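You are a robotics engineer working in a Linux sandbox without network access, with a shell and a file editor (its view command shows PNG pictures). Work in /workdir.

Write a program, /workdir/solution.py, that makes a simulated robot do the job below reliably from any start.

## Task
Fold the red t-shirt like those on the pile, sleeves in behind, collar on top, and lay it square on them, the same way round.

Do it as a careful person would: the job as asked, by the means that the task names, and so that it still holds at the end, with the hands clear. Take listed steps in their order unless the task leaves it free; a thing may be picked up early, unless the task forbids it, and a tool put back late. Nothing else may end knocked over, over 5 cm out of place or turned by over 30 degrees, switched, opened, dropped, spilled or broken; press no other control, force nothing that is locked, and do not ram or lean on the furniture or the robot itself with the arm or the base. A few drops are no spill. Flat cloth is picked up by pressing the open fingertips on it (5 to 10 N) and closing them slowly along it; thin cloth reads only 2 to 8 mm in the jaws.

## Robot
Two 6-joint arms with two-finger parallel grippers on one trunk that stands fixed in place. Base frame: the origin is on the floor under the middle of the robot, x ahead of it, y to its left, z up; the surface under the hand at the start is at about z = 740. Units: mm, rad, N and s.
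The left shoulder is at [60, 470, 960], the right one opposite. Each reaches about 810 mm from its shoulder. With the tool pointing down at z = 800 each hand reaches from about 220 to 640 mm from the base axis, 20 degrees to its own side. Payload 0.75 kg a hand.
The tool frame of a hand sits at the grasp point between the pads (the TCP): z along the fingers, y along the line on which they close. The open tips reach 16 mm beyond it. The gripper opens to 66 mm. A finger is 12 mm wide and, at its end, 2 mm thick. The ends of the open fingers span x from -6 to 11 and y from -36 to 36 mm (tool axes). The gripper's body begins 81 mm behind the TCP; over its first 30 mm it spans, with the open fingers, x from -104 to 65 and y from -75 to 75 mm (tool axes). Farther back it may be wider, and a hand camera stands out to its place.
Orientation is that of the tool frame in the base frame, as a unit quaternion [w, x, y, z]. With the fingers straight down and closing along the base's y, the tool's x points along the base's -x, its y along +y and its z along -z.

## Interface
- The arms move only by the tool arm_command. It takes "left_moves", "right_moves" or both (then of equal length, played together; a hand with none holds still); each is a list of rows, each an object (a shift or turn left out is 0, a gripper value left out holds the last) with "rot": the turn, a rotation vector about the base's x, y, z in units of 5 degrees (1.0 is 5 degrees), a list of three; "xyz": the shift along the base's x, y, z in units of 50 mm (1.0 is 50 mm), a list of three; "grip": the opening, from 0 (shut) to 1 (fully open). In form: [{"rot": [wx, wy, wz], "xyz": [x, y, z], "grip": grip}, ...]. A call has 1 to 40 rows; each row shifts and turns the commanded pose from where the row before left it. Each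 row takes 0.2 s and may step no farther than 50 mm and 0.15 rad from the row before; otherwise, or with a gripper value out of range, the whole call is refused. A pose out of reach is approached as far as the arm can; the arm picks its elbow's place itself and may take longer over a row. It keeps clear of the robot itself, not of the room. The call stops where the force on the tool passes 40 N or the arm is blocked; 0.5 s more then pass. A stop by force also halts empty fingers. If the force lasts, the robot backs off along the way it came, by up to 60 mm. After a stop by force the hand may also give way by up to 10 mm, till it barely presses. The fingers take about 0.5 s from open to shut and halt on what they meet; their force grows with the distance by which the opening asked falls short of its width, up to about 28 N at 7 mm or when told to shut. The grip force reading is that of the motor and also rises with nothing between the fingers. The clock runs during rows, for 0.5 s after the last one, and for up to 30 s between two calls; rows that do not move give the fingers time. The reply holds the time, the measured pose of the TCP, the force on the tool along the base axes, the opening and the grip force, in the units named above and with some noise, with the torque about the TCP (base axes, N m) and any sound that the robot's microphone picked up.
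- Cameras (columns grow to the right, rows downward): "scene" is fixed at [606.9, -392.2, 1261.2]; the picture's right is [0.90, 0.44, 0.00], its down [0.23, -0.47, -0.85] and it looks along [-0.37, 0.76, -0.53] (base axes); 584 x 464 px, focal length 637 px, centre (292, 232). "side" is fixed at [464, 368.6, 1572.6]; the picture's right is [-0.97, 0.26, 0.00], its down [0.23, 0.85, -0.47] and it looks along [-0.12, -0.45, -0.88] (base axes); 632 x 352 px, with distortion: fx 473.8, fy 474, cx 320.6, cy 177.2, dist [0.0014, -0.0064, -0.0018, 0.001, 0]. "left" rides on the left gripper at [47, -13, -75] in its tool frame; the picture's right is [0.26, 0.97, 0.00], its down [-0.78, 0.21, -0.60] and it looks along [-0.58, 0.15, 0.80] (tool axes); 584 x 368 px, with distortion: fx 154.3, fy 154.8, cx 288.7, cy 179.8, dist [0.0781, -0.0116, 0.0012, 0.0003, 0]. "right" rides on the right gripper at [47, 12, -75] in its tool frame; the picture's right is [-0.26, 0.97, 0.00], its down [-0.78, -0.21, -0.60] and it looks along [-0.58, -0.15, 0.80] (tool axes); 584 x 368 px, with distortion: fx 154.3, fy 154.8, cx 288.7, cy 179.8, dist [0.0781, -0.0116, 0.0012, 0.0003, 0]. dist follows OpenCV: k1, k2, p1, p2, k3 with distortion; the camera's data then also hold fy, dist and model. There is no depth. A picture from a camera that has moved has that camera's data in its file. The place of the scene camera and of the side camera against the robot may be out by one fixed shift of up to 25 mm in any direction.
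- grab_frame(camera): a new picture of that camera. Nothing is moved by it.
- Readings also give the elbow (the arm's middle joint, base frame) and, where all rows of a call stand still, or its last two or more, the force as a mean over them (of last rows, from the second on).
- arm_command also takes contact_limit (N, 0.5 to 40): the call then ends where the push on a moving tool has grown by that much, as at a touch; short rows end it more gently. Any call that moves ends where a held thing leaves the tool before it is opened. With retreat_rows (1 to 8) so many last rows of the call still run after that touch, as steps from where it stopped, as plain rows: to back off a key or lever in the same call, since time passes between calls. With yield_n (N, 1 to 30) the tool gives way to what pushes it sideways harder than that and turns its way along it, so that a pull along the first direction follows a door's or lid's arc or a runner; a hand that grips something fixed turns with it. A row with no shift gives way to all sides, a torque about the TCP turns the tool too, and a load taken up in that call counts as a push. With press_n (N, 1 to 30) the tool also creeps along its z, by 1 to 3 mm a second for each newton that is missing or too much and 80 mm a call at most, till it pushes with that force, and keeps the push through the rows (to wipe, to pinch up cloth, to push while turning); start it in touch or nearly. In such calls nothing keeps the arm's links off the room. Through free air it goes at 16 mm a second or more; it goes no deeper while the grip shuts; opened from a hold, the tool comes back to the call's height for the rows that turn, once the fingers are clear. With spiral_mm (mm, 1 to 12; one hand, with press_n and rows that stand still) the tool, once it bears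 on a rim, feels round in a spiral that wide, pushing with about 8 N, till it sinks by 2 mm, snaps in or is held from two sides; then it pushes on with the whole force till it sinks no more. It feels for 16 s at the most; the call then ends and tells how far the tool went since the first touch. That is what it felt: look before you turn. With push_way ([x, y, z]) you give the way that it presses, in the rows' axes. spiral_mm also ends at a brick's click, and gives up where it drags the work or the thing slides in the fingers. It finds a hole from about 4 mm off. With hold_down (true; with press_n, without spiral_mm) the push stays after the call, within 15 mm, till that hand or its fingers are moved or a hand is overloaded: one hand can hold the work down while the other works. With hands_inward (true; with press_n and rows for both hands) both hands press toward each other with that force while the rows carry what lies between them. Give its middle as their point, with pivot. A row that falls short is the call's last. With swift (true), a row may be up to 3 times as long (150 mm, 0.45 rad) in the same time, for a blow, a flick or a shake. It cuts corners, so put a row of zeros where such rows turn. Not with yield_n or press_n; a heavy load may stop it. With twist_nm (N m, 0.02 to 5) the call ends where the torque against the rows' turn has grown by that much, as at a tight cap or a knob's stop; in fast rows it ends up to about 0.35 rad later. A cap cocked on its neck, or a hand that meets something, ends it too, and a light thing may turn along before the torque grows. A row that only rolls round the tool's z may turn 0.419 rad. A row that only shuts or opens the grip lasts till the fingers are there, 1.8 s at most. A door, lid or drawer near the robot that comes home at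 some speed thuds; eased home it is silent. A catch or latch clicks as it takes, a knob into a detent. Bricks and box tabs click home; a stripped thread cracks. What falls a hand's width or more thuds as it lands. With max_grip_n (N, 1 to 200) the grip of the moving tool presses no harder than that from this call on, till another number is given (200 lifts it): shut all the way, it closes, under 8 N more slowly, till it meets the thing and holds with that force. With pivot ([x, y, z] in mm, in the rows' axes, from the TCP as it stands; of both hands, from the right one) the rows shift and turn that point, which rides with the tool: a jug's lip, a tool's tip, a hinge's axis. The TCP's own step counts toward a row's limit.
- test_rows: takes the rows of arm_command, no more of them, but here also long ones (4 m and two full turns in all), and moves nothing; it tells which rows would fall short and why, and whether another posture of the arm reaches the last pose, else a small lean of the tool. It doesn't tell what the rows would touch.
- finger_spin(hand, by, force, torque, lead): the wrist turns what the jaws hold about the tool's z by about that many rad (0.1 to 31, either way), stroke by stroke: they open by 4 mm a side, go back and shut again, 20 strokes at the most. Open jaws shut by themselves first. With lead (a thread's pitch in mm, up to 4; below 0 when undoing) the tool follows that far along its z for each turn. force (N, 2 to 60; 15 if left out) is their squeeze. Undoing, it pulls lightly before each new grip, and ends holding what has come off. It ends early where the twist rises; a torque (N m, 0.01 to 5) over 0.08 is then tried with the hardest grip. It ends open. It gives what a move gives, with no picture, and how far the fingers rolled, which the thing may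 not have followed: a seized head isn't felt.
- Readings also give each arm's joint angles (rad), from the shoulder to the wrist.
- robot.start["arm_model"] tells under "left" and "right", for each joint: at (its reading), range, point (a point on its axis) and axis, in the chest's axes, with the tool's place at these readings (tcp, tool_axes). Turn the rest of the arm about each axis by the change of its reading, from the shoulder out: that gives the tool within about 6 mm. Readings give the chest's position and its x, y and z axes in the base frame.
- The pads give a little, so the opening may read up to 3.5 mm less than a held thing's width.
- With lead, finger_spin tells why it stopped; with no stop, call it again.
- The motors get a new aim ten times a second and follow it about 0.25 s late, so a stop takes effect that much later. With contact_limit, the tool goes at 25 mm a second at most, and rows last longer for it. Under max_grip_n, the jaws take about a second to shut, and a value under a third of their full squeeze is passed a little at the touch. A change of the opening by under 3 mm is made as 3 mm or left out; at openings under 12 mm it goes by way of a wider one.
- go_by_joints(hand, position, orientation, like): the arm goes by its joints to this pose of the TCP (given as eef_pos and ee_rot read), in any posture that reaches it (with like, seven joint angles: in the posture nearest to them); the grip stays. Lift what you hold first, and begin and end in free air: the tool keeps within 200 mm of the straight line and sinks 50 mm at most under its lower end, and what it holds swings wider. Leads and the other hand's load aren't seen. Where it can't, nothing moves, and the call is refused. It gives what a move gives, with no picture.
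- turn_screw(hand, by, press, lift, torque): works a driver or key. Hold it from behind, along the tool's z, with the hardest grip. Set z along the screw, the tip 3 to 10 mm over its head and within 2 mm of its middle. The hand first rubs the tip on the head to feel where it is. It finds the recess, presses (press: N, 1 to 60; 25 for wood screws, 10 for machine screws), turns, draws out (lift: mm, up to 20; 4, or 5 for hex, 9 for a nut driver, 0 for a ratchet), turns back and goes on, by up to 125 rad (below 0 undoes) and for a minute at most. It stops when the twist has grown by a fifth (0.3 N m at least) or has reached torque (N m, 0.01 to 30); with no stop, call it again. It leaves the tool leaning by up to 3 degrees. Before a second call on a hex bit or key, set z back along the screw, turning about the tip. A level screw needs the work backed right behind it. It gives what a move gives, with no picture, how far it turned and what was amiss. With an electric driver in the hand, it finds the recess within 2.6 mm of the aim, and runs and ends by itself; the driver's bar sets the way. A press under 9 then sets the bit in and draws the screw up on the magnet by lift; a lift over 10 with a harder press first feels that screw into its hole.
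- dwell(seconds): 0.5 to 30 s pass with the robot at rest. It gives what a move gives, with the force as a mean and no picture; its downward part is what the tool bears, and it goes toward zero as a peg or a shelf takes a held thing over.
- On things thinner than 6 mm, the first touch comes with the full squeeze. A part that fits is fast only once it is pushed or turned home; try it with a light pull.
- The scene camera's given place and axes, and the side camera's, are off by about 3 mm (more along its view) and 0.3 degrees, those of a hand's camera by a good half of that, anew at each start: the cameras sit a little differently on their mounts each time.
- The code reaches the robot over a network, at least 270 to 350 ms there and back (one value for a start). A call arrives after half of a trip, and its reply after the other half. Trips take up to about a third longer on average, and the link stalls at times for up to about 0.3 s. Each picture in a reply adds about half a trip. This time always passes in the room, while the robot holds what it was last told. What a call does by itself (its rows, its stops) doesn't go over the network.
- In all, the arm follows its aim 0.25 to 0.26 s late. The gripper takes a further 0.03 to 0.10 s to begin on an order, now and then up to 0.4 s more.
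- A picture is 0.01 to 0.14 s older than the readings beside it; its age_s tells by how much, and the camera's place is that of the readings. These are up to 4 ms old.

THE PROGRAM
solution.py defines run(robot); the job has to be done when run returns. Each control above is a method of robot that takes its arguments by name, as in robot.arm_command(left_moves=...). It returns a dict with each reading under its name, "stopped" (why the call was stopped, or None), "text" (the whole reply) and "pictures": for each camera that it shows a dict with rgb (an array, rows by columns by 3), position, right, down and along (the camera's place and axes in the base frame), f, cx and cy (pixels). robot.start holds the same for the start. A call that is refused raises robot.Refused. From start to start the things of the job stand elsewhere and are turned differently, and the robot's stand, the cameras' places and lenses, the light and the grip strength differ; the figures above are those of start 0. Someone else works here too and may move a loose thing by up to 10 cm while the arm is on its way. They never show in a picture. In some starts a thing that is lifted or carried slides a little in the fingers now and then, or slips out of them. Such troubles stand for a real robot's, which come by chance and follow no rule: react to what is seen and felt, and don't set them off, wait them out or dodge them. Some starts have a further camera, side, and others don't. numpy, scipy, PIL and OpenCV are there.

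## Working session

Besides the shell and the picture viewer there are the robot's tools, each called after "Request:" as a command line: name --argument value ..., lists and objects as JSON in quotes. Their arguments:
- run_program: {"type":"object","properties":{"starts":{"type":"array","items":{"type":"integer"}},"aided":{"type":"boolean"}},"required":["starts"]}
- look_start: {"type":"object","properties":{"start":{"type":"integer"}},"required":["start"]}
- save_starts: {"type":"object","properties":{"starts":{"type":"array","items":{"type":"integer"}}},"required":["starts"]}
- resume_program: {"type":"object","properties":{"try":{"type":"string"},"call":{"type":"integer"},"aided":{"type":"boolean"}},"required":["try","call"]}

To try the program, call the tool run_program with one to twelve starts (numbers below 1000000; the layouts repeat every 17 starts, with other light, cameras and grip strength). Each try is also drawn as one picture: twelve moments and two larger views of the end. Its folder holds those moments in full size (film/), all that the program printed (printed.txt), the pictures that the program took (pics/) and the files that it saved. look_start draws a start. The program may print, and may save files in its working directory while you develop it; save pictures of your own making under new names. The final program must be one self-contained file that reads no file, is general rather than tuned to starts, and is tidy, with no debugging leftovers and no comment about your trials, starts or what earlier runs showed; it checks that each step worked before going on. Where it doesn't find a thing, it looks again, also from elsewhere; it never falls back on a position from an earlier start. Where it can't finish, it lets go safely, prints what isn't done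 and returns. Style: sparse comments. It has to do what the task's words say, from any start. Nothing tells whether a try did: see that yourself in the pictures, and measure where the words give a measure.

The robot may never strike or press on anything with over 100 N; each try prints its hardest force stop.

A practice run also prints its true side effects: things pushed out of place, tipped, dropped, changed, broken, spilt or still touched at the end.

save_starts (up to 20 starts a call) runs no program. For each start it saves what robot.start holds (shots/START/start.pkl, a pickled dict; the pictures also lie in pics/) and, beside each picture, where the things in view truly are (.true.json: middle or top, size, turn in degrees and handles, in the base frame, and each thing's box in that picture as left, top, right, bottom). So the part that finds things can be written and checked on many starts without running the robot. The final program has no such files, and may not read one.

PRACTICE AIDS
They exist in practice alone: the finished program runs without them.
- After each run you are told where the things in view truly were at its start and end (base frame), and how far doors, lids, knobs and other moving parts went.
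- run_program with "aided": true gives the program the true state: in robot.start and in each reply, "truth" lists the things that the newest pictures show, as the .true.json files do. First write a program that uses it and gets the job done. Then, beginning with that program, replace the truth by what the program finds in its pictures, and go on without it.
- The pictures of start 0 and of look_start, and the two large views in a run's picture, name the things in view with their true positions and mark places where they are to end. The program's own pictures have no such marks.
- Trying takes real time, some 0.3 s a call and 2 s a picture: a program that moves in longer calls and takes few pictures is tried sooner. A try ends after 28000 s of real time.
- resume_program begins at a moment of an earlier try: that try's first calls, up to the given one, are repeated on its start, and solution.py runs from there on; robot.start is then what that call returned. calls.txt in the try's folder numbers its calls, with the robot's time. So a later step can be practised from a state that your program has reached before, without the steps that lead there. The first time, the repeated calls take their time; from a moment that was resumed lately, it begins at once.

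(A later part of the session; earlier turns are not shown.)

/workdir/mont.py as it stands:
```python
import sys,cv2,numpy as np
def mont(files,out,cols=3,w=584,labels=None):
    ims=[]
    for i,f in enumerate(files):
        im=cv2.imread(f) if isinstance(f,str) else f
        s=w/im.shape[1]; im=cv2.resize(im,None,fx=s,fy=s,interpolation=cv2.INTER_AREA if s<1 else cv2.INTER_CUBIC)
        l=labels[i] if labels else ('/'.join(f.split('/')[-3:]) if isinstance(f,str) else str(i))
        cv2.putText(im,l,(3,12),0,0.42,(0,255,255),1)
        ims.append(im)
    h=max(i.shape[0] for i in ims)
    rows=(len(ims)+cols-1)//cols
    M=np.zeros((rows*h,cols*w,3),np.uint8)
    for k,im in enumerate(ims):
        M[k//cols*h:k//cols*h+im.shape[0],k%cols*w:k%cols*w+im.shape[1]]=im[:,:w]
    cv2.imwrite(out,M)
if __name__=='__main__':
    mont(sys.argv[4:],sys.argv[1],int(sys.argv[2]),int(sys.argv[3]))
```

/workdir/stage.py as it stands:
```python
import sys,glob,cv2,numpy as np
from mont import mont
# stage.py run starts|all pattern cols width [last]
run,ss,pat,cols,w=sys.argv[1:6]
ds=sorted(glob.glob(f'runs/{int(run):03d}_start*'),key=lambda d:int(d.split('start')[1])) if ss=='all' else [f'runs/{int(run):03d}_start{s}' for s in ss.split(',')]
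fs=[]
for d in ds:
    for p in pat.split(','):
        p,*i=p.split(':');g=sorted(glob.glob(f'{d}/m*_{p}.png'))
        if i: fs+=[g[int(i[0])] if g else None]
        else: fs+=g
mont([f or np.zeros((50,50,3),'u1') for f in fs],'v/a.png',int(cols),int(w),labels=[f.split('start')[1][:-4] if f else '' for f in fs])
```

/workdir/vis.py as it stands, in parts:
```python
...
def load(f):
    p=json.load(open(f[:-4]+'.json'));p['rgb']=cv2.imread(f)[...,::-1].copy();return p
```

View /workdir/v/a.png

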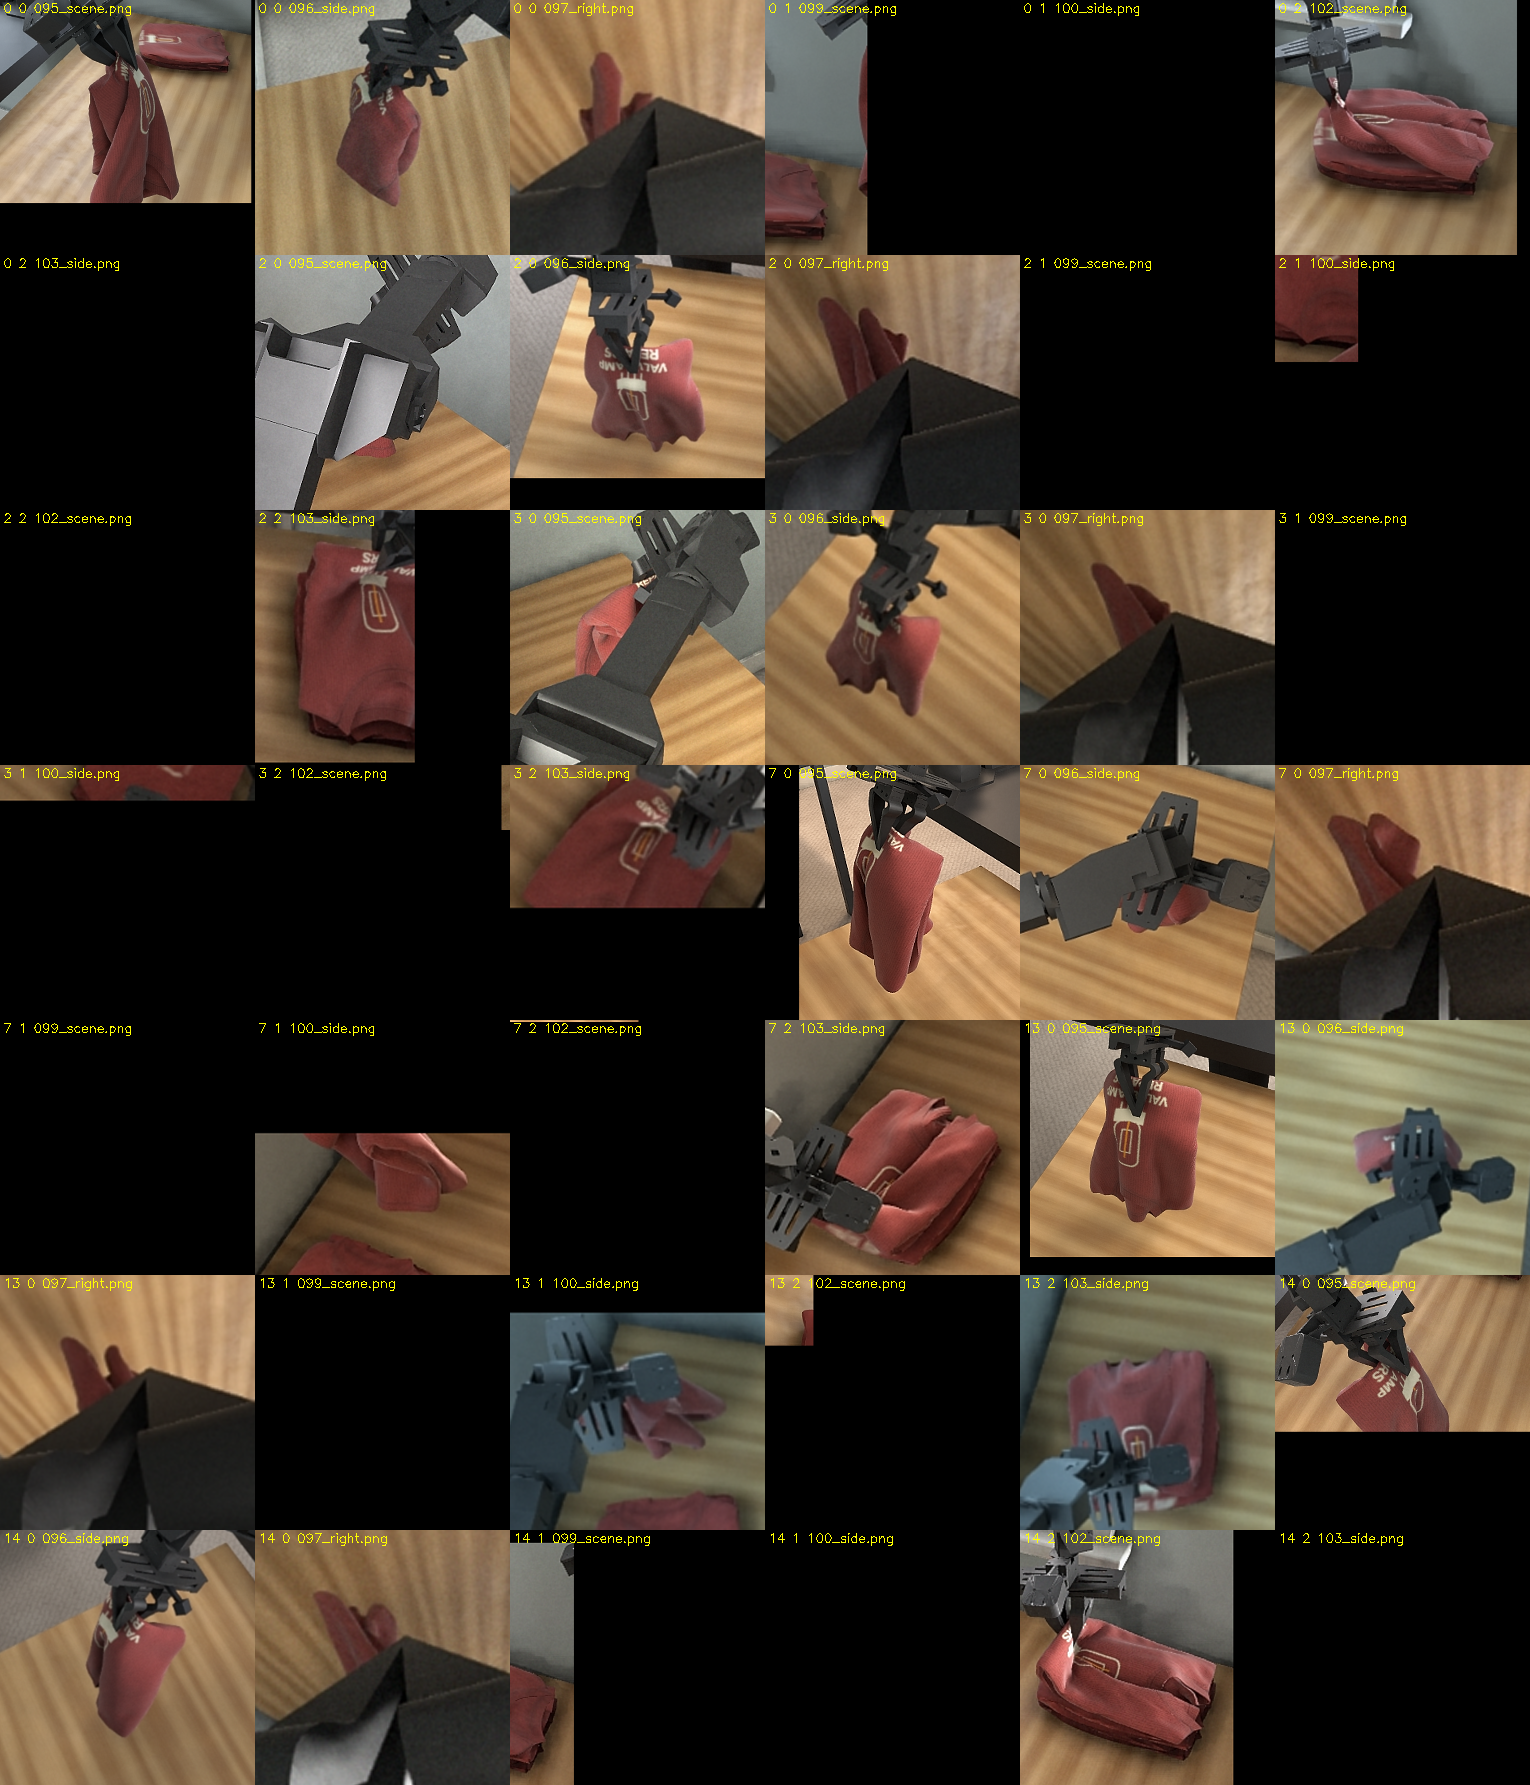

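```bash
cd /workdir; ls runs | sed 's/_start.*//' | uniq -c | tr '\n' ' '; for r in 009 010 011 012; do echo RUN $r; for d in runs/${r}_*; do echo -n "$(head -1 $d/log.txt | cut -c1-110 | sed 's/cams.*//'); "; done; echo; done; grep -n "half" old_job_009.py old_job_010.py old_job_012.py sol_013.py | grep -v halfway | cut -c1-200 | head -30
```

```text
      1 002       1 003       3 004       6 005       6 006      12 007       1 008      12 009      12 010      12 011      12 012      12 013       1 014      12 015      12 016      12 017      12 018 RUN 009
LAYOUT 0 {} ; LAYOUT 1 {'pre': 285} ; LAYOUT 11 {'op': 36.0, 'H': 120} ; LAYOUT 12 {'xspeed': 100, 'cut': 256} ; LAYOUT 2 {'scoop': (25, -10, 25, 42)} ; LAYOUT 3 {'scoop': (10, -7, -7, 50)} ; LAYOUT 4 {'xin': 22, 'xtaut': 5} ; LAYOUT 5 {'xin': 28, 'xop': 62.0, 'pre': 285, 'scoop': (25, -10, 25, 42)} ; LAYOUT 6 {'w1': (103, 92), 'w2': (100, 90), 'cut': 240} ; LAYOUT 7 {'xin': 40, 'xop': 62.0, 'scoop': (10, -7, -7, 50), 'pre': 285} ; LAYOUT 8 {'taut': 8, 'H': 80} ; LAYOUT 9 {'inset': 60, 'span': 150, 'endlean': 10} ; 
RUN 010
LAYOUT 0 {'after': 'nudge'} ; LAYOUT 1 {'xin': 60, 'after': 'stroke', 'ahead': 0} ; LAYOUT 11 {'roll': 75, 'sgoal': (545, 15, 0), 'xin': 28, 'far': 695, 'span': 150} ; LAYOUT 12 {'xin': 50, 'xop': 44.0, 'spress': 5, 'H': 85, 'carry': 55} ; LAYOUT 2 {'xin': 42, 'xtaut': 8, 'ahead': 25, 'after': 'nudge', 'nudge': (25, 0)} ; LAYOUT 3 {'xone': 1, 'xspeed': 240, 'scoop': (33, -12, 30, 42), 'after': 'stroke'} ; LAYOUT 4 {'xin': 50, 'xtaut': -4, 'H': 120, 'H2': 80} ; LAYOUT 5 {'w1': (94, 92), 'w2': (92, 90), 'xin': 48, 'carry': 55, 'after': 'nudge', 'nudge': (0, 25)} ; LAYOUT 6 {'xin': 55, 'xtaut': 7, 'scoop': (47, -12, 38, 45), 'spress': 10} ; LAYOUT 7 {'roll': 92, 'sgoal': (545, 15, 0), 'xin': 36, 'far':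 695, 'span': 150, 'after': 'stroke'} ; LAYOUT 8 {'roll': 92, 'sgoal': (545, 15, 0), 'xin': 36, 'far': 695, 'span': 150, 'rollh': 130, 'ahead': 25} ca; LAYOUT 9 {'roll': 92, 'sgoal': (545, 15, 0), 'xin': 48, 'far': 695, 'span': 150, 'rollh': 205, 'carry': 55} ca; 
RUN 011
LAYOUT 0 {'after': 'spread'} ; LAYOUT 1 {'up': ((-200, 70), (-160, 125), (-100, 150)), 'down': ((-110, 140), (-60, 110), (-27, 70), (-7, 35),; LAYOUT 11 {'scoop': (45, -12, 15, 42, 14), 'up': ((-220, 80), (-170, 180), (-100, 190)), 'down': ((-135, 150),; LAYOUT 12 {'dspeed': 260, 'wipe': 0, 'ahead': -10, 'after': 'spread', 'xff': 18} ; LAYOUT 2 {'up': ((-220, 80), (-170, 180), (-100, 190)), 'down': ((-135, 150), (-85, 120), (-40, 80), (-12, 40); LAYOUT 3 {'up': ((-200, 70), (-160, 125), (-100, 150)), 'down': ((-110, 140), (-60, 110), (-27, 70), (-7, 35),; LAYOUT 4 {'scoop': (25, -10, 25, 42, 6), 'after': 'spread'} ; LAYOUT 5 {'scoop': (25, -10, 25, 42, 6), 'up': ((-200, 70), (-160, 125), (-100, 150)), 'down': ((-110, 140), (; LAYOUT 6 {'scoop': (45, -12, 15, 42, 14), 'dspeed': 260, 'after': 'back', 'end': 20} ; LAYOUT 7 {'scoop': (45, -12, 15, 42, 14), 'up': ((-200, 70), (-160, 125), (-100, 150)), 'down': ((-110, 140), ; LAYOUT 8 {'scoop': (55, -12, 45, 68, 25), 'after': 'back', 'end': 20} ; LAYOUT 9 {'scoop': (55, -12, 45, 68, 25), 'up': ((-200, 70), (-160, 125), (-100, 150)), 'down': ((-110, 140), ; 
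RUN 012
LAYOUT 0 {'after': 'spread', 'xin': 42} ; LAYOUT 1 {'endz': 40, 'after': 'pat', 'xin': 50} ; LAYOUT 11 {'carry': 15, 'endz': 30, 'after': 'pat', 'xff': 18, 'xin': 42} ; LAYOUT 12 {'scoop': (25, -10, 25, 42, 6), 'carry': 15, 'endz': 30, 'after': 'spread', 'xspeed': 200} ; LAYOUT 2 {'dspeed': 130, 'endz': 40, 'ahead': 16, 'after': 'spread', 'xop': 56.0} ; LAYOUT 3 {'scoop': (55, -12, 45, 68, 25), 'endz': 40, 'after': 'pat', 'xin': 42, 'xop': 56.0} ; LAYOUT 4 {'scoop': (25, -10, 25, 42, 6), 'after': 'pat', 'xin': 50, 'xop': 56.0} ; LAYOUT 5 {'scoop': (25, -10, 25, 42, 6), 'endz': 40, 'ahead': 16, 'after': 'spread', 'xspeed': 310} ; LAYOUT 6 {'scoop': (45, -12, 15, 42, 14), 'endz': 40, 'after': 'pat', 'xspeed': 310, 'xin': 42} ; LAYOUT 7 {'dspeed': 340, 'carry': 15, 'endz': 30, 'ahead': 16, 'after': 'spread', 'xtaut': 6} ; LAYOUT 8 {'scoop': (55, -12, 45, 68, 25), 'ahead': 16, 'after': 'pat', 'xtaut': 6, 'xin': 50} ; LAYOUT 9 {'endz': 30, 'carry': 60, 'after': 'spread', 'xff': 18} ; 
old_job_009.py:157:        """Lifts the strip by its middle and lays it down, the hem half first."""
old_job_009.py:160:        half = (s[5] + s[8]) / 2 - T['xin']
old_job_009.py:161:        splay = np.interp(half, [45, 55, 65, 84], [24, 19, 14, 10])
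old_job_009.py:164:            return {h: pose(p + SIDE[h] * (half + taut) * way(turn + 90), z, turn + 90 * SIDE[h],
old_job_009.py:177:            raise Unfinished('the shirt is not folded in half')
old_job_009.py:180:        """The folded shirt's middle and heading, and its half width."""
old_job_009.py:209:        middle, half = self.bundle()
old_job_009.py:218:            middle, half = self.bundle()
old_job_009.py:219:        edge = to_base((0, half), middle)
old_job_009.py:233:        end = half - depth + T['end']
old_job_010.py:157:        half = (left + right) / 2 - T['xin']
old_job_010.py:158:        splay = np.interp(half, [35, 45, 55, 65, 84], [29, 24, 19, 14, 10])
old_job_010.py:161:            return {h: pose(p + SIDE[h] * (half + taut) * way(turn + 90), z, turn + 90 * SIDE[h],
old_job_010.py:167:        """Lifts the strip by its middle and lays it down, the hem half first."""
old_job_010.py:184:            raise Unfinished('the shirt is not folded in half')
old_job_010.py:216:            raise Unfinished('the shirt is not folded in half')
old_job_010.py:219:        """The folded shirt's middle and heading, and its half width."""
old_job_010.py:252:        middle, half = self.bundle()
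old_job_010.py:257:        half = to_own(edge, middle)[1]
old_job_010.py:271:        end = half - depth + T['end']
old_job_012.py:158:        half = (left + right) / 2 - T['xin']
old_job_012.py:159:        splay = np.interp(half, [35, 45, 55, 65, 84], [29, 24, 19, 14, 10])
old_job_012.py:162:            return {h: pose(p + SIDE[h] * (half + taut) * way(turn + 90), z, turn + 90 * SIDE[h],
old_job_012.py:168:        """Lifts the strip by its middle and lays it down, the hem half first."""
old_job_012.py:183:            raise Unfinished('the shirt is not folded in half')
old_job_012.py:186:        """The folded shirt's middle and heading, and its half width."""
old_job_012.py:218:        middle, half = self.bundle()
old_job_012.py:223:        half = to_own(edge, middle)[1]
sol_013.py:202:    """shape: pose of the middle, where the near end lies, and three half widths of each folded side."""
sol_013.py:216:    half = np.array([(-a, b - 12), (0, b), (a - 25, b), (a, b - 15)])
```

```bash
cd /workdir; for r in 12; do echo RUN $r; python3 oc.py $r 2>&1 | grep -v " end" | cut -c1-140 | awk '/^==/{printf "\n%s %s ",$2,$3; next} /f2/{printf "[f2 %s %s] ",$3,$4; next} {printf "%s",$0}' | sed 's/  */ /g' | sed 's/scoop:([^)]*),//' | cut -c1-250; done; echo; grep -n "xin" runs/012_start0/*.py 2>/dev/null | head -3 | cut -c1-400; python3 stage.py 12 all f3:0 6 290; cp v/a.png v/b.png; python3 stage.py 17 all f3:0 6 290; python3 -c "
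import cv2,numpy as np
cv2.imwrite('v/a.png',np.vstack([cv2.imread('v/b.png'),cv2.imread('v/a.png')]))"
```

```text
RUN 12

0 after:spread,xin:42 [f2 56 -65] f3 hem 65 -25 slv 29 13 near 104 -77 =181 far 113 -100 =213 | u near 11 14 far 230 239 hem 224 237 neck 245,-7 top 39 zmin 5[f2 44 -18] f3 hem 110 -14 slv 36 -2 near 105 -73 =178 far 128 -90 =218 | u near 23 12 far 2
2 dspeed:130,endz:40,ahead:16,after:spread,xop:56.0 [f2 38 -40] f3 hem 48 -49 slv 31 -20 near 111 -79 =190 far 115 -100 =215 | u near 17 16 far 241 247 hem 229 234 neck 254,1 top 37 zmin 5
3 endz:40,after:pat,xin:42,xop:56.0 [f2 51 -21] f3 hem 94 -26 slv 54 -5 near 91 -93 =184 far 114 -101 =215 | u near 14 18 far 235 249 hem 242 232 neck 254,-8 top 42 zmin 5
4 after:pat,xin:50,xop:56.0 [f2 56 -45] f3 hem 59 -38 slv 45 -16 near 95 -86 =181 far 105 -91 =196 | u near 18 12 far 229 233 hem 206 237 neck 239,5 top 38 zmin 1
5 endz:40,ahead:16,after:spread,xspeed:310 [f2 31 -33] f3 hem 38 -14 slv 44 -34 near 86 -91 =177 far 110 -93 =203 | u near 14 9 far 224 237 hem 239 223 neck 242,-1 top 37 zmin 5
6 endz:40,after:pat,xspeed:310,xin:42 [f2 54 -49] f3 hem 44 -43 slv 37 3 near 85 -98 =183 far 99 -105 =204 | u near 15 10 far 234 239 hem 239 229 neck 243,5 top 39 zmin 6
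7 dspeed:340,carry:15,endz:30,ahead:16,after:spread,xtaut:6 [f2 40 -75] f3 hem 64 -62 slv 31 -14 near 80 -103 =183 far 107 -115 =222 | u near 10 15 far 232 221 hem 245 248 neck 235,-14 top 38 zmin 5
8 ahead:16,after:pat,xtaut:6,xin:50 [f2 51 -29] [f2 44-117 slv] f3 hem 51 -50 slv 54 -21 near 104 -81 =185 far 103 -82 =185 | u near 14 19 far 229 244 hem 229 238 neck 244,-8 top 37 zmin 8
11 carry:15,endz:30,after:pat,xff:18,xin:42 [f2 26 -39] f3 hem 37 -86 slv 44 -36 near 97 -86 =183 far 112 -106 =218 | u near 5 10 far 222 232 hem 227 235 neck 243,-6 top 37 zmin 3
12 carry:15,endz:30,after:spread,xspeed:200 [f2 10 -37] f3 hem 29 -17 slv 54 -29 near 99 -86 =185 far 106 -96 =202 | u near 26 26 far 228 234 hem 197 204 neck 240,-8 top 34 zmin 1

232:        self.points = np.dstack(np.meshgrid(x, y, indexing='ij'))
464:       cut=244,xin=46,xtaut=2,xop=60.,xleast=3.7,xspeed=240,xh=262,xff=0,xlay=((505,238,38),(420,205,32),(345,140,25),(295,52,12)),
494:    X,Y=np.meshgrid(np.arange(c[0]+r,c[0]-r,-s),np.arange(c[1]+r,c[1]-r,-s),indexing='ij');P=np.dstack([X,Y]).astype(float);acc=0;w=1e-9
```

View /workdir/v/a.png

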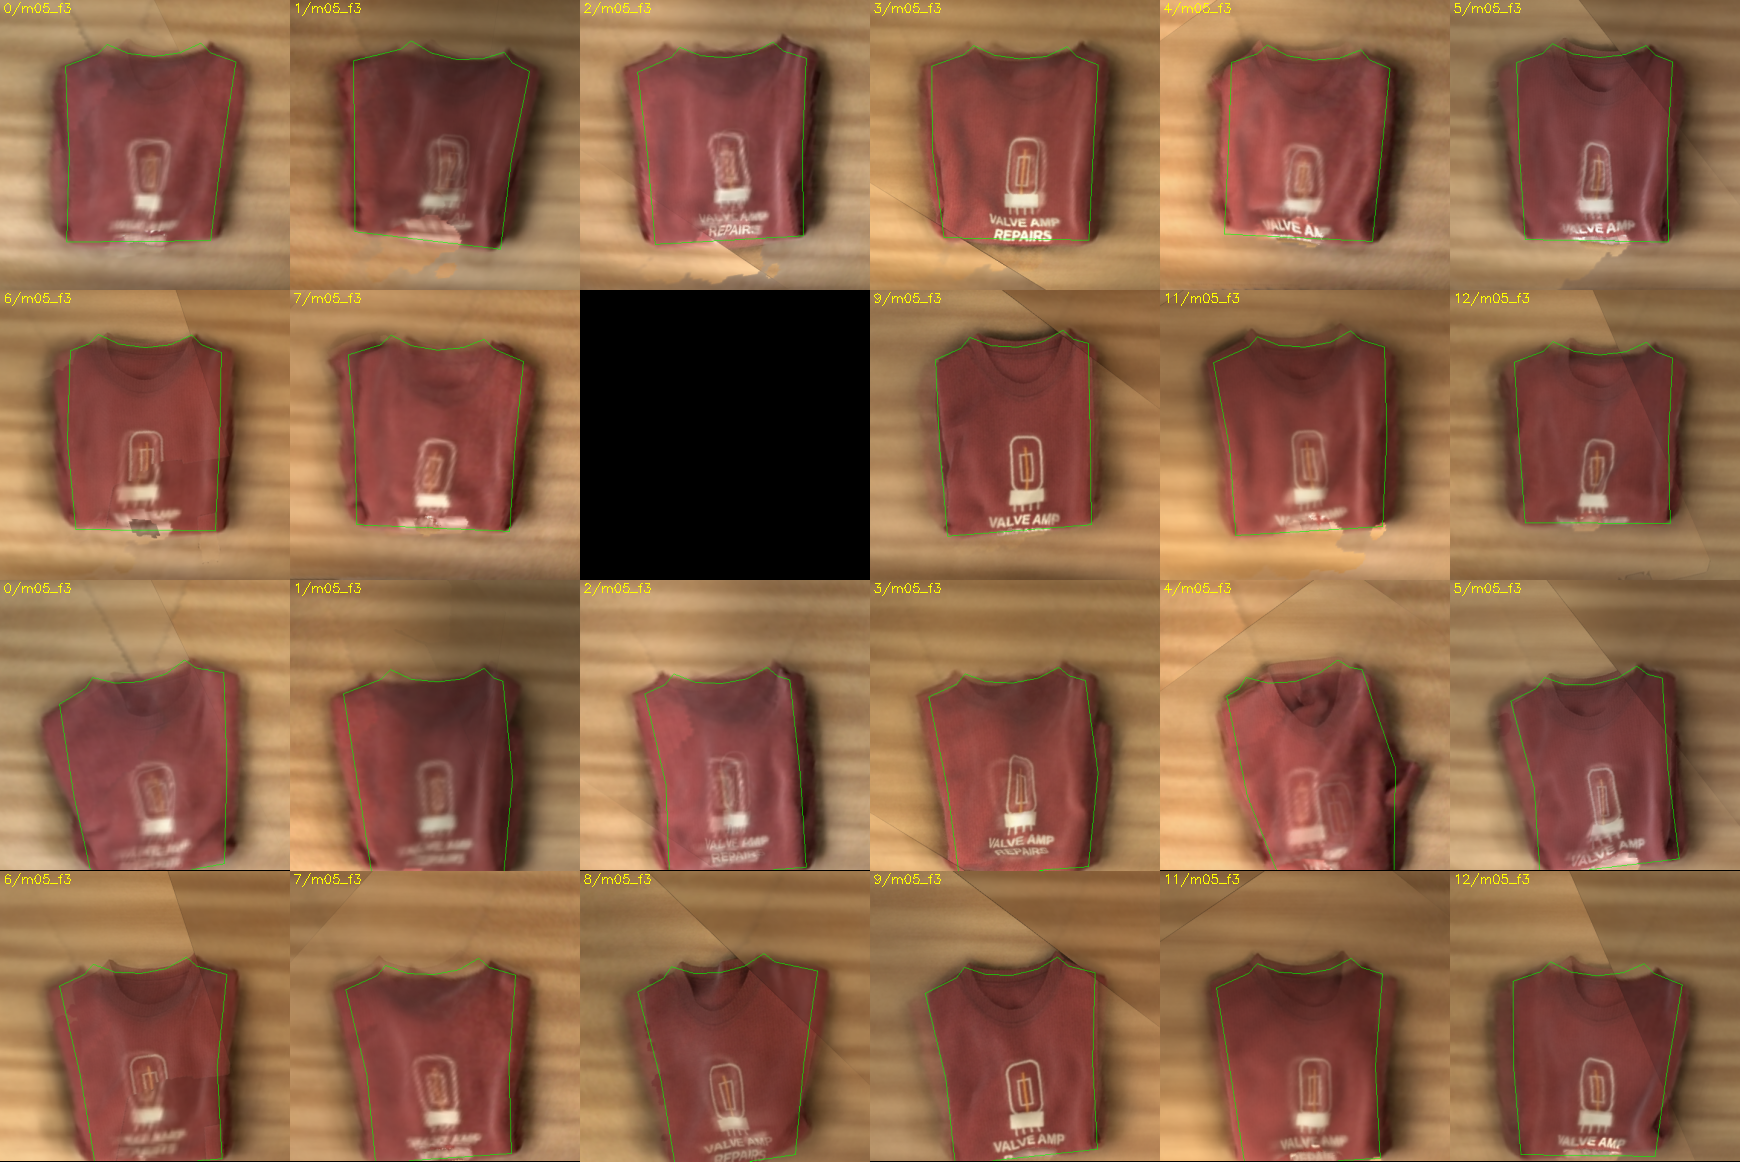

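```bash
cd /workdir; sed -n 128,186p old_job_012.py; sed -n 462,468p runs/012_start0/solution.py; for d in runs/012_*; do grep "SHIRT look [23]" $d/log.txt | head -3 | tail -2| cut -c1-110; done
```

```text
        return all(self.arms.width(h) > 1.2 for h in hands)

    def fold_side(self, side):
        """Lifts the shirt along the fold line till side and sleeve hang, and lays it down over them."""
        hem, top = T['w1'] if side > 0 else T['w2']
        ends = to_base([(T['utop'] - MIDDLE, side * top), (T['uhem'] - MIDDLE, side * hem)], self.shirt)
        along = heading(ends[0] - ends[1])
        out = side * way(along + 90)
        back, over = T['f1'] if side > 0 else T['f2']

        def hands(s, z, taut=T['taut']):
            return {h: pose(p + s * out + SIDE[h] * taut * way(along), z, along - 90 - 90 * SIDE[h])
                    for h, p in zip(HANDS, ends)}

        self.pinch(hands(0, PRESS, 0), T['op'], 1.5)
        height = T['h']
        self.arms.move([hands(-back * a, TOUCH + height * b) for a, b in ((.08, .33), (.4, .76), (1, 1))], 200)
        self.arms.move([hands(-back * .6, TOUCH + height * .52), hands(over * .3 - back * .25, TOUCH + height * .21),
                        hands(over, TOUCH + T['low'])], 160)
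        self.arms.let_go(HANDS)
        guess = self.shirt.copy()
        guess[:2] += (over + 10) * out
        guess[slice(4, 7) if side > 0 else slice(7, 10)] = np.linspace(hem, top, 3)
        if not self.locate_shirt(guess, self.folds + 1):
            raise Unfinished('a side is not folded in')

    def astride(self, u):
        """The strip's middle at `u` from the hem, and a function for the two hands' poses across it."""
        s = self.shirt
        left, right = (np.interp(u, np.linspace(s[3], 440, 3), w) for w in (s[4:7], s[7:10]))
        half = (left + right) / 2 - T['xin']
        splay = np.interp(half, [35, 45, 55, 65, 84], [29, 24, 19, 14, 10])

        def hands(p, z, turn, lean, taut=T['xtaut']):
            return {h: pose(p + SIDE[h] * (half + taut) * way(turn + 90), z, turn + 90 * SIDE[h],
                            lean * way(turn) - SIDE[h] * splay * way(turn + 90)) for h in HANDS}

        return to_base((u - MIDDLE, (left - right) / 2), s), hands

    def fold_across(self):
        """Lifts the strip by its middle and lays it down, the hem half first."""
        s = self.shirt
        middle, hands = self.astride(T['cut'])
        self.pinch(hands(middle, PRESS, s[2], 0, 0), T['xop'], T['xleast'])
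        y = 40
        lift = [hands(middle + (20, 0), TABLE + 120, s[2], 10), hands(middle + (65, 0), TABLE + 210, 0, 25),
                hands(np.array([585, y]), TABLE + T['xh'], 0, 42)]
        lay = [hands(np.array([x, y]), TABLE + z, 0, lean) for x, z, lean in T['xlay']]
        for stop in lift:
            stop['right'][2] += T['xff']
        self.arms.move(lift + lay, T['xspeed'])
        self.arms.let_go(HANDS)
        guess = s.copy()
        guess[:4] = T['xlay'][-1][0] - 10, y, 0, T['cut']
        if not self.locate_shirt(guess, 3):
            raise Unfinished('the shirt is not folded in half')

    def bundle(self):
        """The folded shirt's middle and heading, and its half width."""
    with open('log.txt','a') as f: print(*a,file=f)
T=dict(span=120,far=680,spress=7,sgoal=(465,60,0),syaw=(0,0),press=6,op=46.,w1=(96,96),w2=(94,92),utop=448,uhem=22,f1=(150,20),f2=(135,0),taut=4,h=180,low=18,
       cut=244,xin=46,xtaut=2,xop=60.,xleast=3.7,xspeed=240,xh=262,xff=0,xlay=((505,238,38),(420,205,32),(345,140,25),(295,52,12)),
       scoop=(55,-12,30,52,22),sn=2,ahead=8,endu=8,carry=45,end=76,endz=18,after='',wipe=1,dspeed=245,
       up=((-200,70),(-160,125),(-100,150)),down=((-120,140),(-65,110),(-29,70),(-8,35),(0,18)))
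T0=time.time()
STARTX={452:0,339:1,375:2,387:3,386:5,404:7,349:8,382:9,446:11,422:12,354:13,447:14,352:15,431:16}
SHIRT look 2 [471.1  50.    0.4   7.  114.3 103.2 100.2 101.2  81.9  94.2] [0.97, 0.96, 0.0]  table [ 179.2  8
SHIRT look 3 [254.3  20.5   0.6 246.9 110.6 106.6 109.8  68.   82.8 101.9] [0.99, 0.99, 0.0] (array([380.6,  3
SHIRT look 2 [453.5  52.6  -2.    4.7 103.1 104.9 100.   91.2  80.4  87.6] [0.96, 0.98, 0.0]  table [ 176.3  8
SHIRT look 3 [263.7  39.1  -6.9 248.5  99.6 112.4 126.2  82.5  82.9  92. ] [0.98, 0.99, 0.0] (array([391.7,  3
SHIRT look 2 [460.8  55.9  -1.6   5.7  91.3  98.4 102.7 101.2  84.6  78.7] [0.98, 0.97, 0.0]  table [ 183.3  8
SHIRT look 3 [262.5  29.8   3.6 247.6 100.4 101.3 114.5  82.5  94.3  98.8] [0.98, 0.99, 0.0] (array([388.7,  4
SHIRT look 2 [474.6  62.4   2.5   6.4  88.7  94.7  83.8  98.1  91.5  89.3] [0.98, 0.97, 0.0]  table [ 190.5  8
SHIRT look 3 [263.6  36.1  -0.3 266.9  91.4  99.4 106.3  88.4  85.6  90.8] [0.98, 0.98, 0.0] (array([400.1,  4
SHIRT look 2 [454.9  53.6  -3.1   3.5 101.6 103.4 104.5 100.   84.8  81. ] [0.98, 0.98, 0.0]  table [ 180.   8
SHIRT look 3 [257.6  26.2   3.4 249.7 103.6 105.8 112.2  81.   86.5  98.2] [1.0, 1.0, 0.0] (array([384.7,  43.
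SHIRT look 2 [459.   50.6  -0.4   5.6 101.8  98.4  94.6  94.5  87.4  93.6] [0.97, 0.97, 0.0]  table [ 180.8  8
SHIRT look 3 [254.5  39.   -0.9 252.5  90.7 106.7 109.6  88.9  92.8  96.9] [1.0, 1.0, 0.0] (array([383.8,  41.
SHIRT look 2 [465.1  63.3  -1.6   5.3 114.5  94.1  87.8 100.7  91.1  97.7] [0.99, 0.97, 0.0]  table [ 187.5  8
SHIRT look 3 [256.1  41.5  -3.  255.1  99.4  99.3 101.1  84.5  90.5  95.2] [0.99, 0.99, 0.25] (array([386.7,  
SHIRT look 2 [463.2  59.   -2.5   4.8  99.4  93.6  98.3  96.5  85.2  91.4] [0.98, 0.98, 0.0]  table [ 186.4  8
SHIRT look 3 [258.1  43.6  -1.1 248.8  87.5  96.7 102.3  90.3  86.7  91.5] [0.99, 0.99, 0.0] (array([385.6,  4
SHIRT look 2 [463.4  56.7   0.6   6.3  94.2  91.   88.1 106.7  86.4  94.2] [0.97, 0.97, 0.0]  table [ 182.9  8
SHIRT look 3 [261.8  46.5  -0.5 249.2  83.8  95.4  92.8  89.2  93.2  94.9] [0.98, 0.99, 0.0] (array([389.4,  4
SHIRT look 2 [471.6  56.6  -0.1   4.7 104.2  98.9  86.7  99.   89.9  97.9] [0.98, 0.96, 0.0]  table [ 189.4  8
SHIRT look 3 [254.4  46.1  -2.3 254.8  91.3  97.5 109.8  98.6 101.6 107.4] [0.98, 0.99, 0.0] (array([384.6,  3
SHIRT look 2 [411.7  80.2  90.5   5.3 102.3  95.9 101.2  98.7  87.8  85.2] [0.99, 0.97, 0.0]  table [ 186.6  8
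SHIRT look 2 [463.1  58.   -0.4   7.5 103.9  95.5  98.6  98.1  84.8  85.3] [0.98, 0.97, 0.0]  table [ 186.6  8
SHIRT look 2 [468.   53.6  -1.1   6.8 105.8  96.1  89.3  99.1  83.7  92.2] [0.98, 0.97, 1.5]  table [ 184.2  8
SHIRT look 3 [268.8  18.3   4.5 248.3 104.9 105.8 102.9  73.8  81.8  87.8] [0.99, 1.0, 0.0] (array([394.7,  40
```

```bash
cd /workdir; cat dry.py; cat kin.py | head -60; python3 - <<'E'
import json,glob
for s in range(17):
    g=glob.glob(f'shots/{s}/pics/*.true.json')+glob.glob(f'shots/{s}/*.true.json')
    seen={}
    for f in g:
        d=json.load(open(f)); d=d if isinstance(d,list) else d.get('things',d)
        for t in d:
            if t['name'].startswith('folded') and t['centre'][2]>765: seen=t
    print(s,seen.get('centre'),seen.get('yaw'),seen.get('size'))
E
```

```text
"kinematic dry run with ideal perception"
import sys,kin,pickle,importlib.util,numpy as np,io,contextlib
sp=importlib.util.spec_from_file_location('s','solution.py');m=importlib.util.module_from_spec(sp);sp.loader.exec_module(m)
from t_per import truepile
n=int(sys.argv[1]);st=pickle.load(open(f'shots/{n}/start.pkl','rb'));st['stopped']=None
for h in m.HANDS: st[h+'_gripper_width']=8.
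F=kin.Fake(st);pl=truepile(n)[0] if n!=13 else np.array([470,555,15.])
m.LOG=lambda *a:print(*a) if a and 't=' in str(a[0]) else None
m.View=lambda *a:None
F.grab_frame=lambda camera:{'pictures':{camera:None}}
S0=np.array(eval(sys.argv[2]) if len(sys.argv)>2 else [492,129,10.])
E=m.Eyes;E.calibrate=lambda s,v:setattr(s,"table",np.array([185,873,-199,738,0.])) or True;E.register=lambda s,v:None
E.find_shirt=lambda s,v,g,f,*a:(np.r_[S0,g[3:]] if len(a)==3 else g.copy(),(1,1,0))
E.find_pile=lambda s,v,sh:(np.r_[pl,230,205],(1,1,0))
E.overhang=lambda s,v:np.zeros(4);E.stray=lambda s,v:0;m.Job.disturbed=lambda s:False
m.run(F)
import numpy as np,pickle
from scipy.spatial.transform import Rotation as Rot
S=pickle.load(open('/workdir/shots/0/start.pkl','rb'))
def fk(h,q,M=S['arm_model']):
    m=M[h];R=np.eye(3);t=np.zeros(3);J=[];pts=[]
    for i in range(7):
        a=np.array(m['axis'][i]);p=np.array(m['point'][i])+[0,0,960]
        J.append((R@a,R@p+t))
        if i==2: continue
        Ri=Rot.from_rotvec(a/np.linalg.norm(a)*(q[i]-m['at'][i])).as_matrix()
        t=t+R@(p-Ri@p);R=R@Ri
    P=R@(np.array(m['tcp'])+[0,0,960])+t
    return P,Rot.from_matrix(R@np.array(m['tool_axes']).T),J
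def ik(h,P,R,q):
    q=np.array(q,float);rg=np.array(S['arm_model'][h]['range'])
    for it in range(60):
        p,r,J=fk(h,q);e=np.r_[P-p,200*(R*r.inv()).as_rotvec()]
        if np.linalg.norm(e)<.05:break
        A=np.array([np.r_[np.cross(a,p-o),200*a] for a,o in J]).T
        d=A.T@np.linalg.solve(A@A.T+100*np.eye(6),e);d*=min(1,.3/max(1e-9,np.abs(d).max()))
        q=np.clip(q+d,rg[:,0],rg[:,1])
    return q,np.linalg.norm(e)
BODY=np.array([[x,y,z] for x in(-104,-20,65) for y in(-75,0,75) for z in(-81,-111)]+[[60,0,-68],[-150,0,-130]],float)
class Fake:
    "kinematic stand-in for the robot: reports reach, joint and clearance trouble"
    class Refused(Exception):pass
    def __init__(s,start=S,verbose=True):
        s.start=dict(start);s.v=verbose
        s.q={h:np.array(start[h+'_joint angles']) for h in('left','right')}
        s.c={h:(np.array(start[h+'_eef_pos']),Rot.from_quat(np.roll(start[h+'_ee_rot'],-1))) for h in s.q}
        s.t=0;s.st=dict(start)
    def arm_command(s,left_moves=None,right_moves=None,**kw):
        n=0
        for h,rows in(('left',left_moves),('right',right_moves)):
            if not rows:continue
            n=len(rows);assert n<=40
            worst=0;dq=0;clear=1e9;reach=0;qs=[]
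            for r in rows:
                d=np.array(r.get('xyz',[0,0,0]))*50;w=np.radians(np.array(r.get('rot',[0,0,0]))*5)
                k=3 if kw.get('swift') else 1
                assert np.linalg.norm(d)<=50*k and np.linalg.norm(w)<=.15*k,(d,w)
                p,R=s.c[h];p=p+d;R=Rot.from_rotvec(w)*R;s.c[h]=(p,R)
                q,e=ik(h,p,R,s.q[h]);dq=max(dq,np.abs(q-s.q[h]).max());s.q[h]=q;worst=max(worst,e);qs.append(q)
                B=R.apply(BODY)+p
                clear=min(clear,np.maximum(B[:,0]-180,B[:,2]-833).min(),(B[:,2]-742).min(),(740-B[:,1]).min(),(865-B[:,0]).min())
                J=fk(h,q)[2];reach=max(reach,np.linalg.norm(J[5][1]-J[1][1]))
            qs=np.array(qs)
            if s.v:print(f'   [{h}] rows {n} ikerr {worst:.1f} dq {dq:.2f} clear {clear:.0f} reach {reach:.0f} q4 {qs[:,4].min():.2f}..{qs[:,4].max():.2f} q5 {qs[:,5].min():.2f}..{qs[:,5].max():.2f} q6 {qs[:,6].min():.2f}..{qs[:,6].max():.2f}','!!!!' if worst>1 or clear<12 or dq>.4 else '')
            s.st[h+'_eef_pos']=list(np.round(s.c[h][0],1));s.st[h+'_ee_rot']=list(np.roll(s.c[h][1].as_quat(),1));s.st[h+'_joint angles']=list(s.q[h])
        s.t+=n*.2+.85;s.st['clock']=round(s.t,1)
        return dict(s.st)
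    def grab_frame(s,camera): return dict(s.st)
    def dwell(s,seconds): return dict(s.st)
0 [463.0, 547.0, 771.0] -72.0 [215.0, 244.0, 21.0]
1 [402.0, 564.0, 771.0] -78.0 [215.0, 244.0, 21.0]
2 [375.0, 581.0, 771.0] -83.0 [215.0, 244.0, 21.0]
3 [411.0, 574.0, 771.0] -89.0 [215.0, 244.0, 21.0]
4 [417.0, 566.0, 771.0] -93.0 [215.0, 244.0, 21.0]
5 [503.0, 555.0, 771.0] -70.0 [215.0, 244.0, 21.0]
6 [401.0, 537.0, 771.0] -71.0 [215.0, 244.0, 21.0]
7 [450.0, 574.0, 771.0] -92.0 [215.0, 244.0, 21.0]
8 [398.0, 556.0, 771.0] -89.0 [215.0, 244.0, 21.0]
9 [388.0, 559.0, 771.0] -89.0 [215.0, 244.0, 21.0]
10 [410.0, 538.0, 771.0] -89.0 [215.0, 244.0, 21.0]
11 [417.0, 552.0, 771.0] -80.0 [215.0, 244.0, 21.0]
12 [533.0, 557.0, 771.0] -81.0 [215.0, 244.0, 21.0]
13 None None None
14 [491.0, 593.0, 771.0] -88.0 [215.0, 244.0, 21.0]
15 [448.0, 546.0, 771.0] -80.0 [215.0, 244.0, 21.0]
16 [500.0, 564.0, 771.0] -94.0 [215.0, 244.0, 21.0]
```

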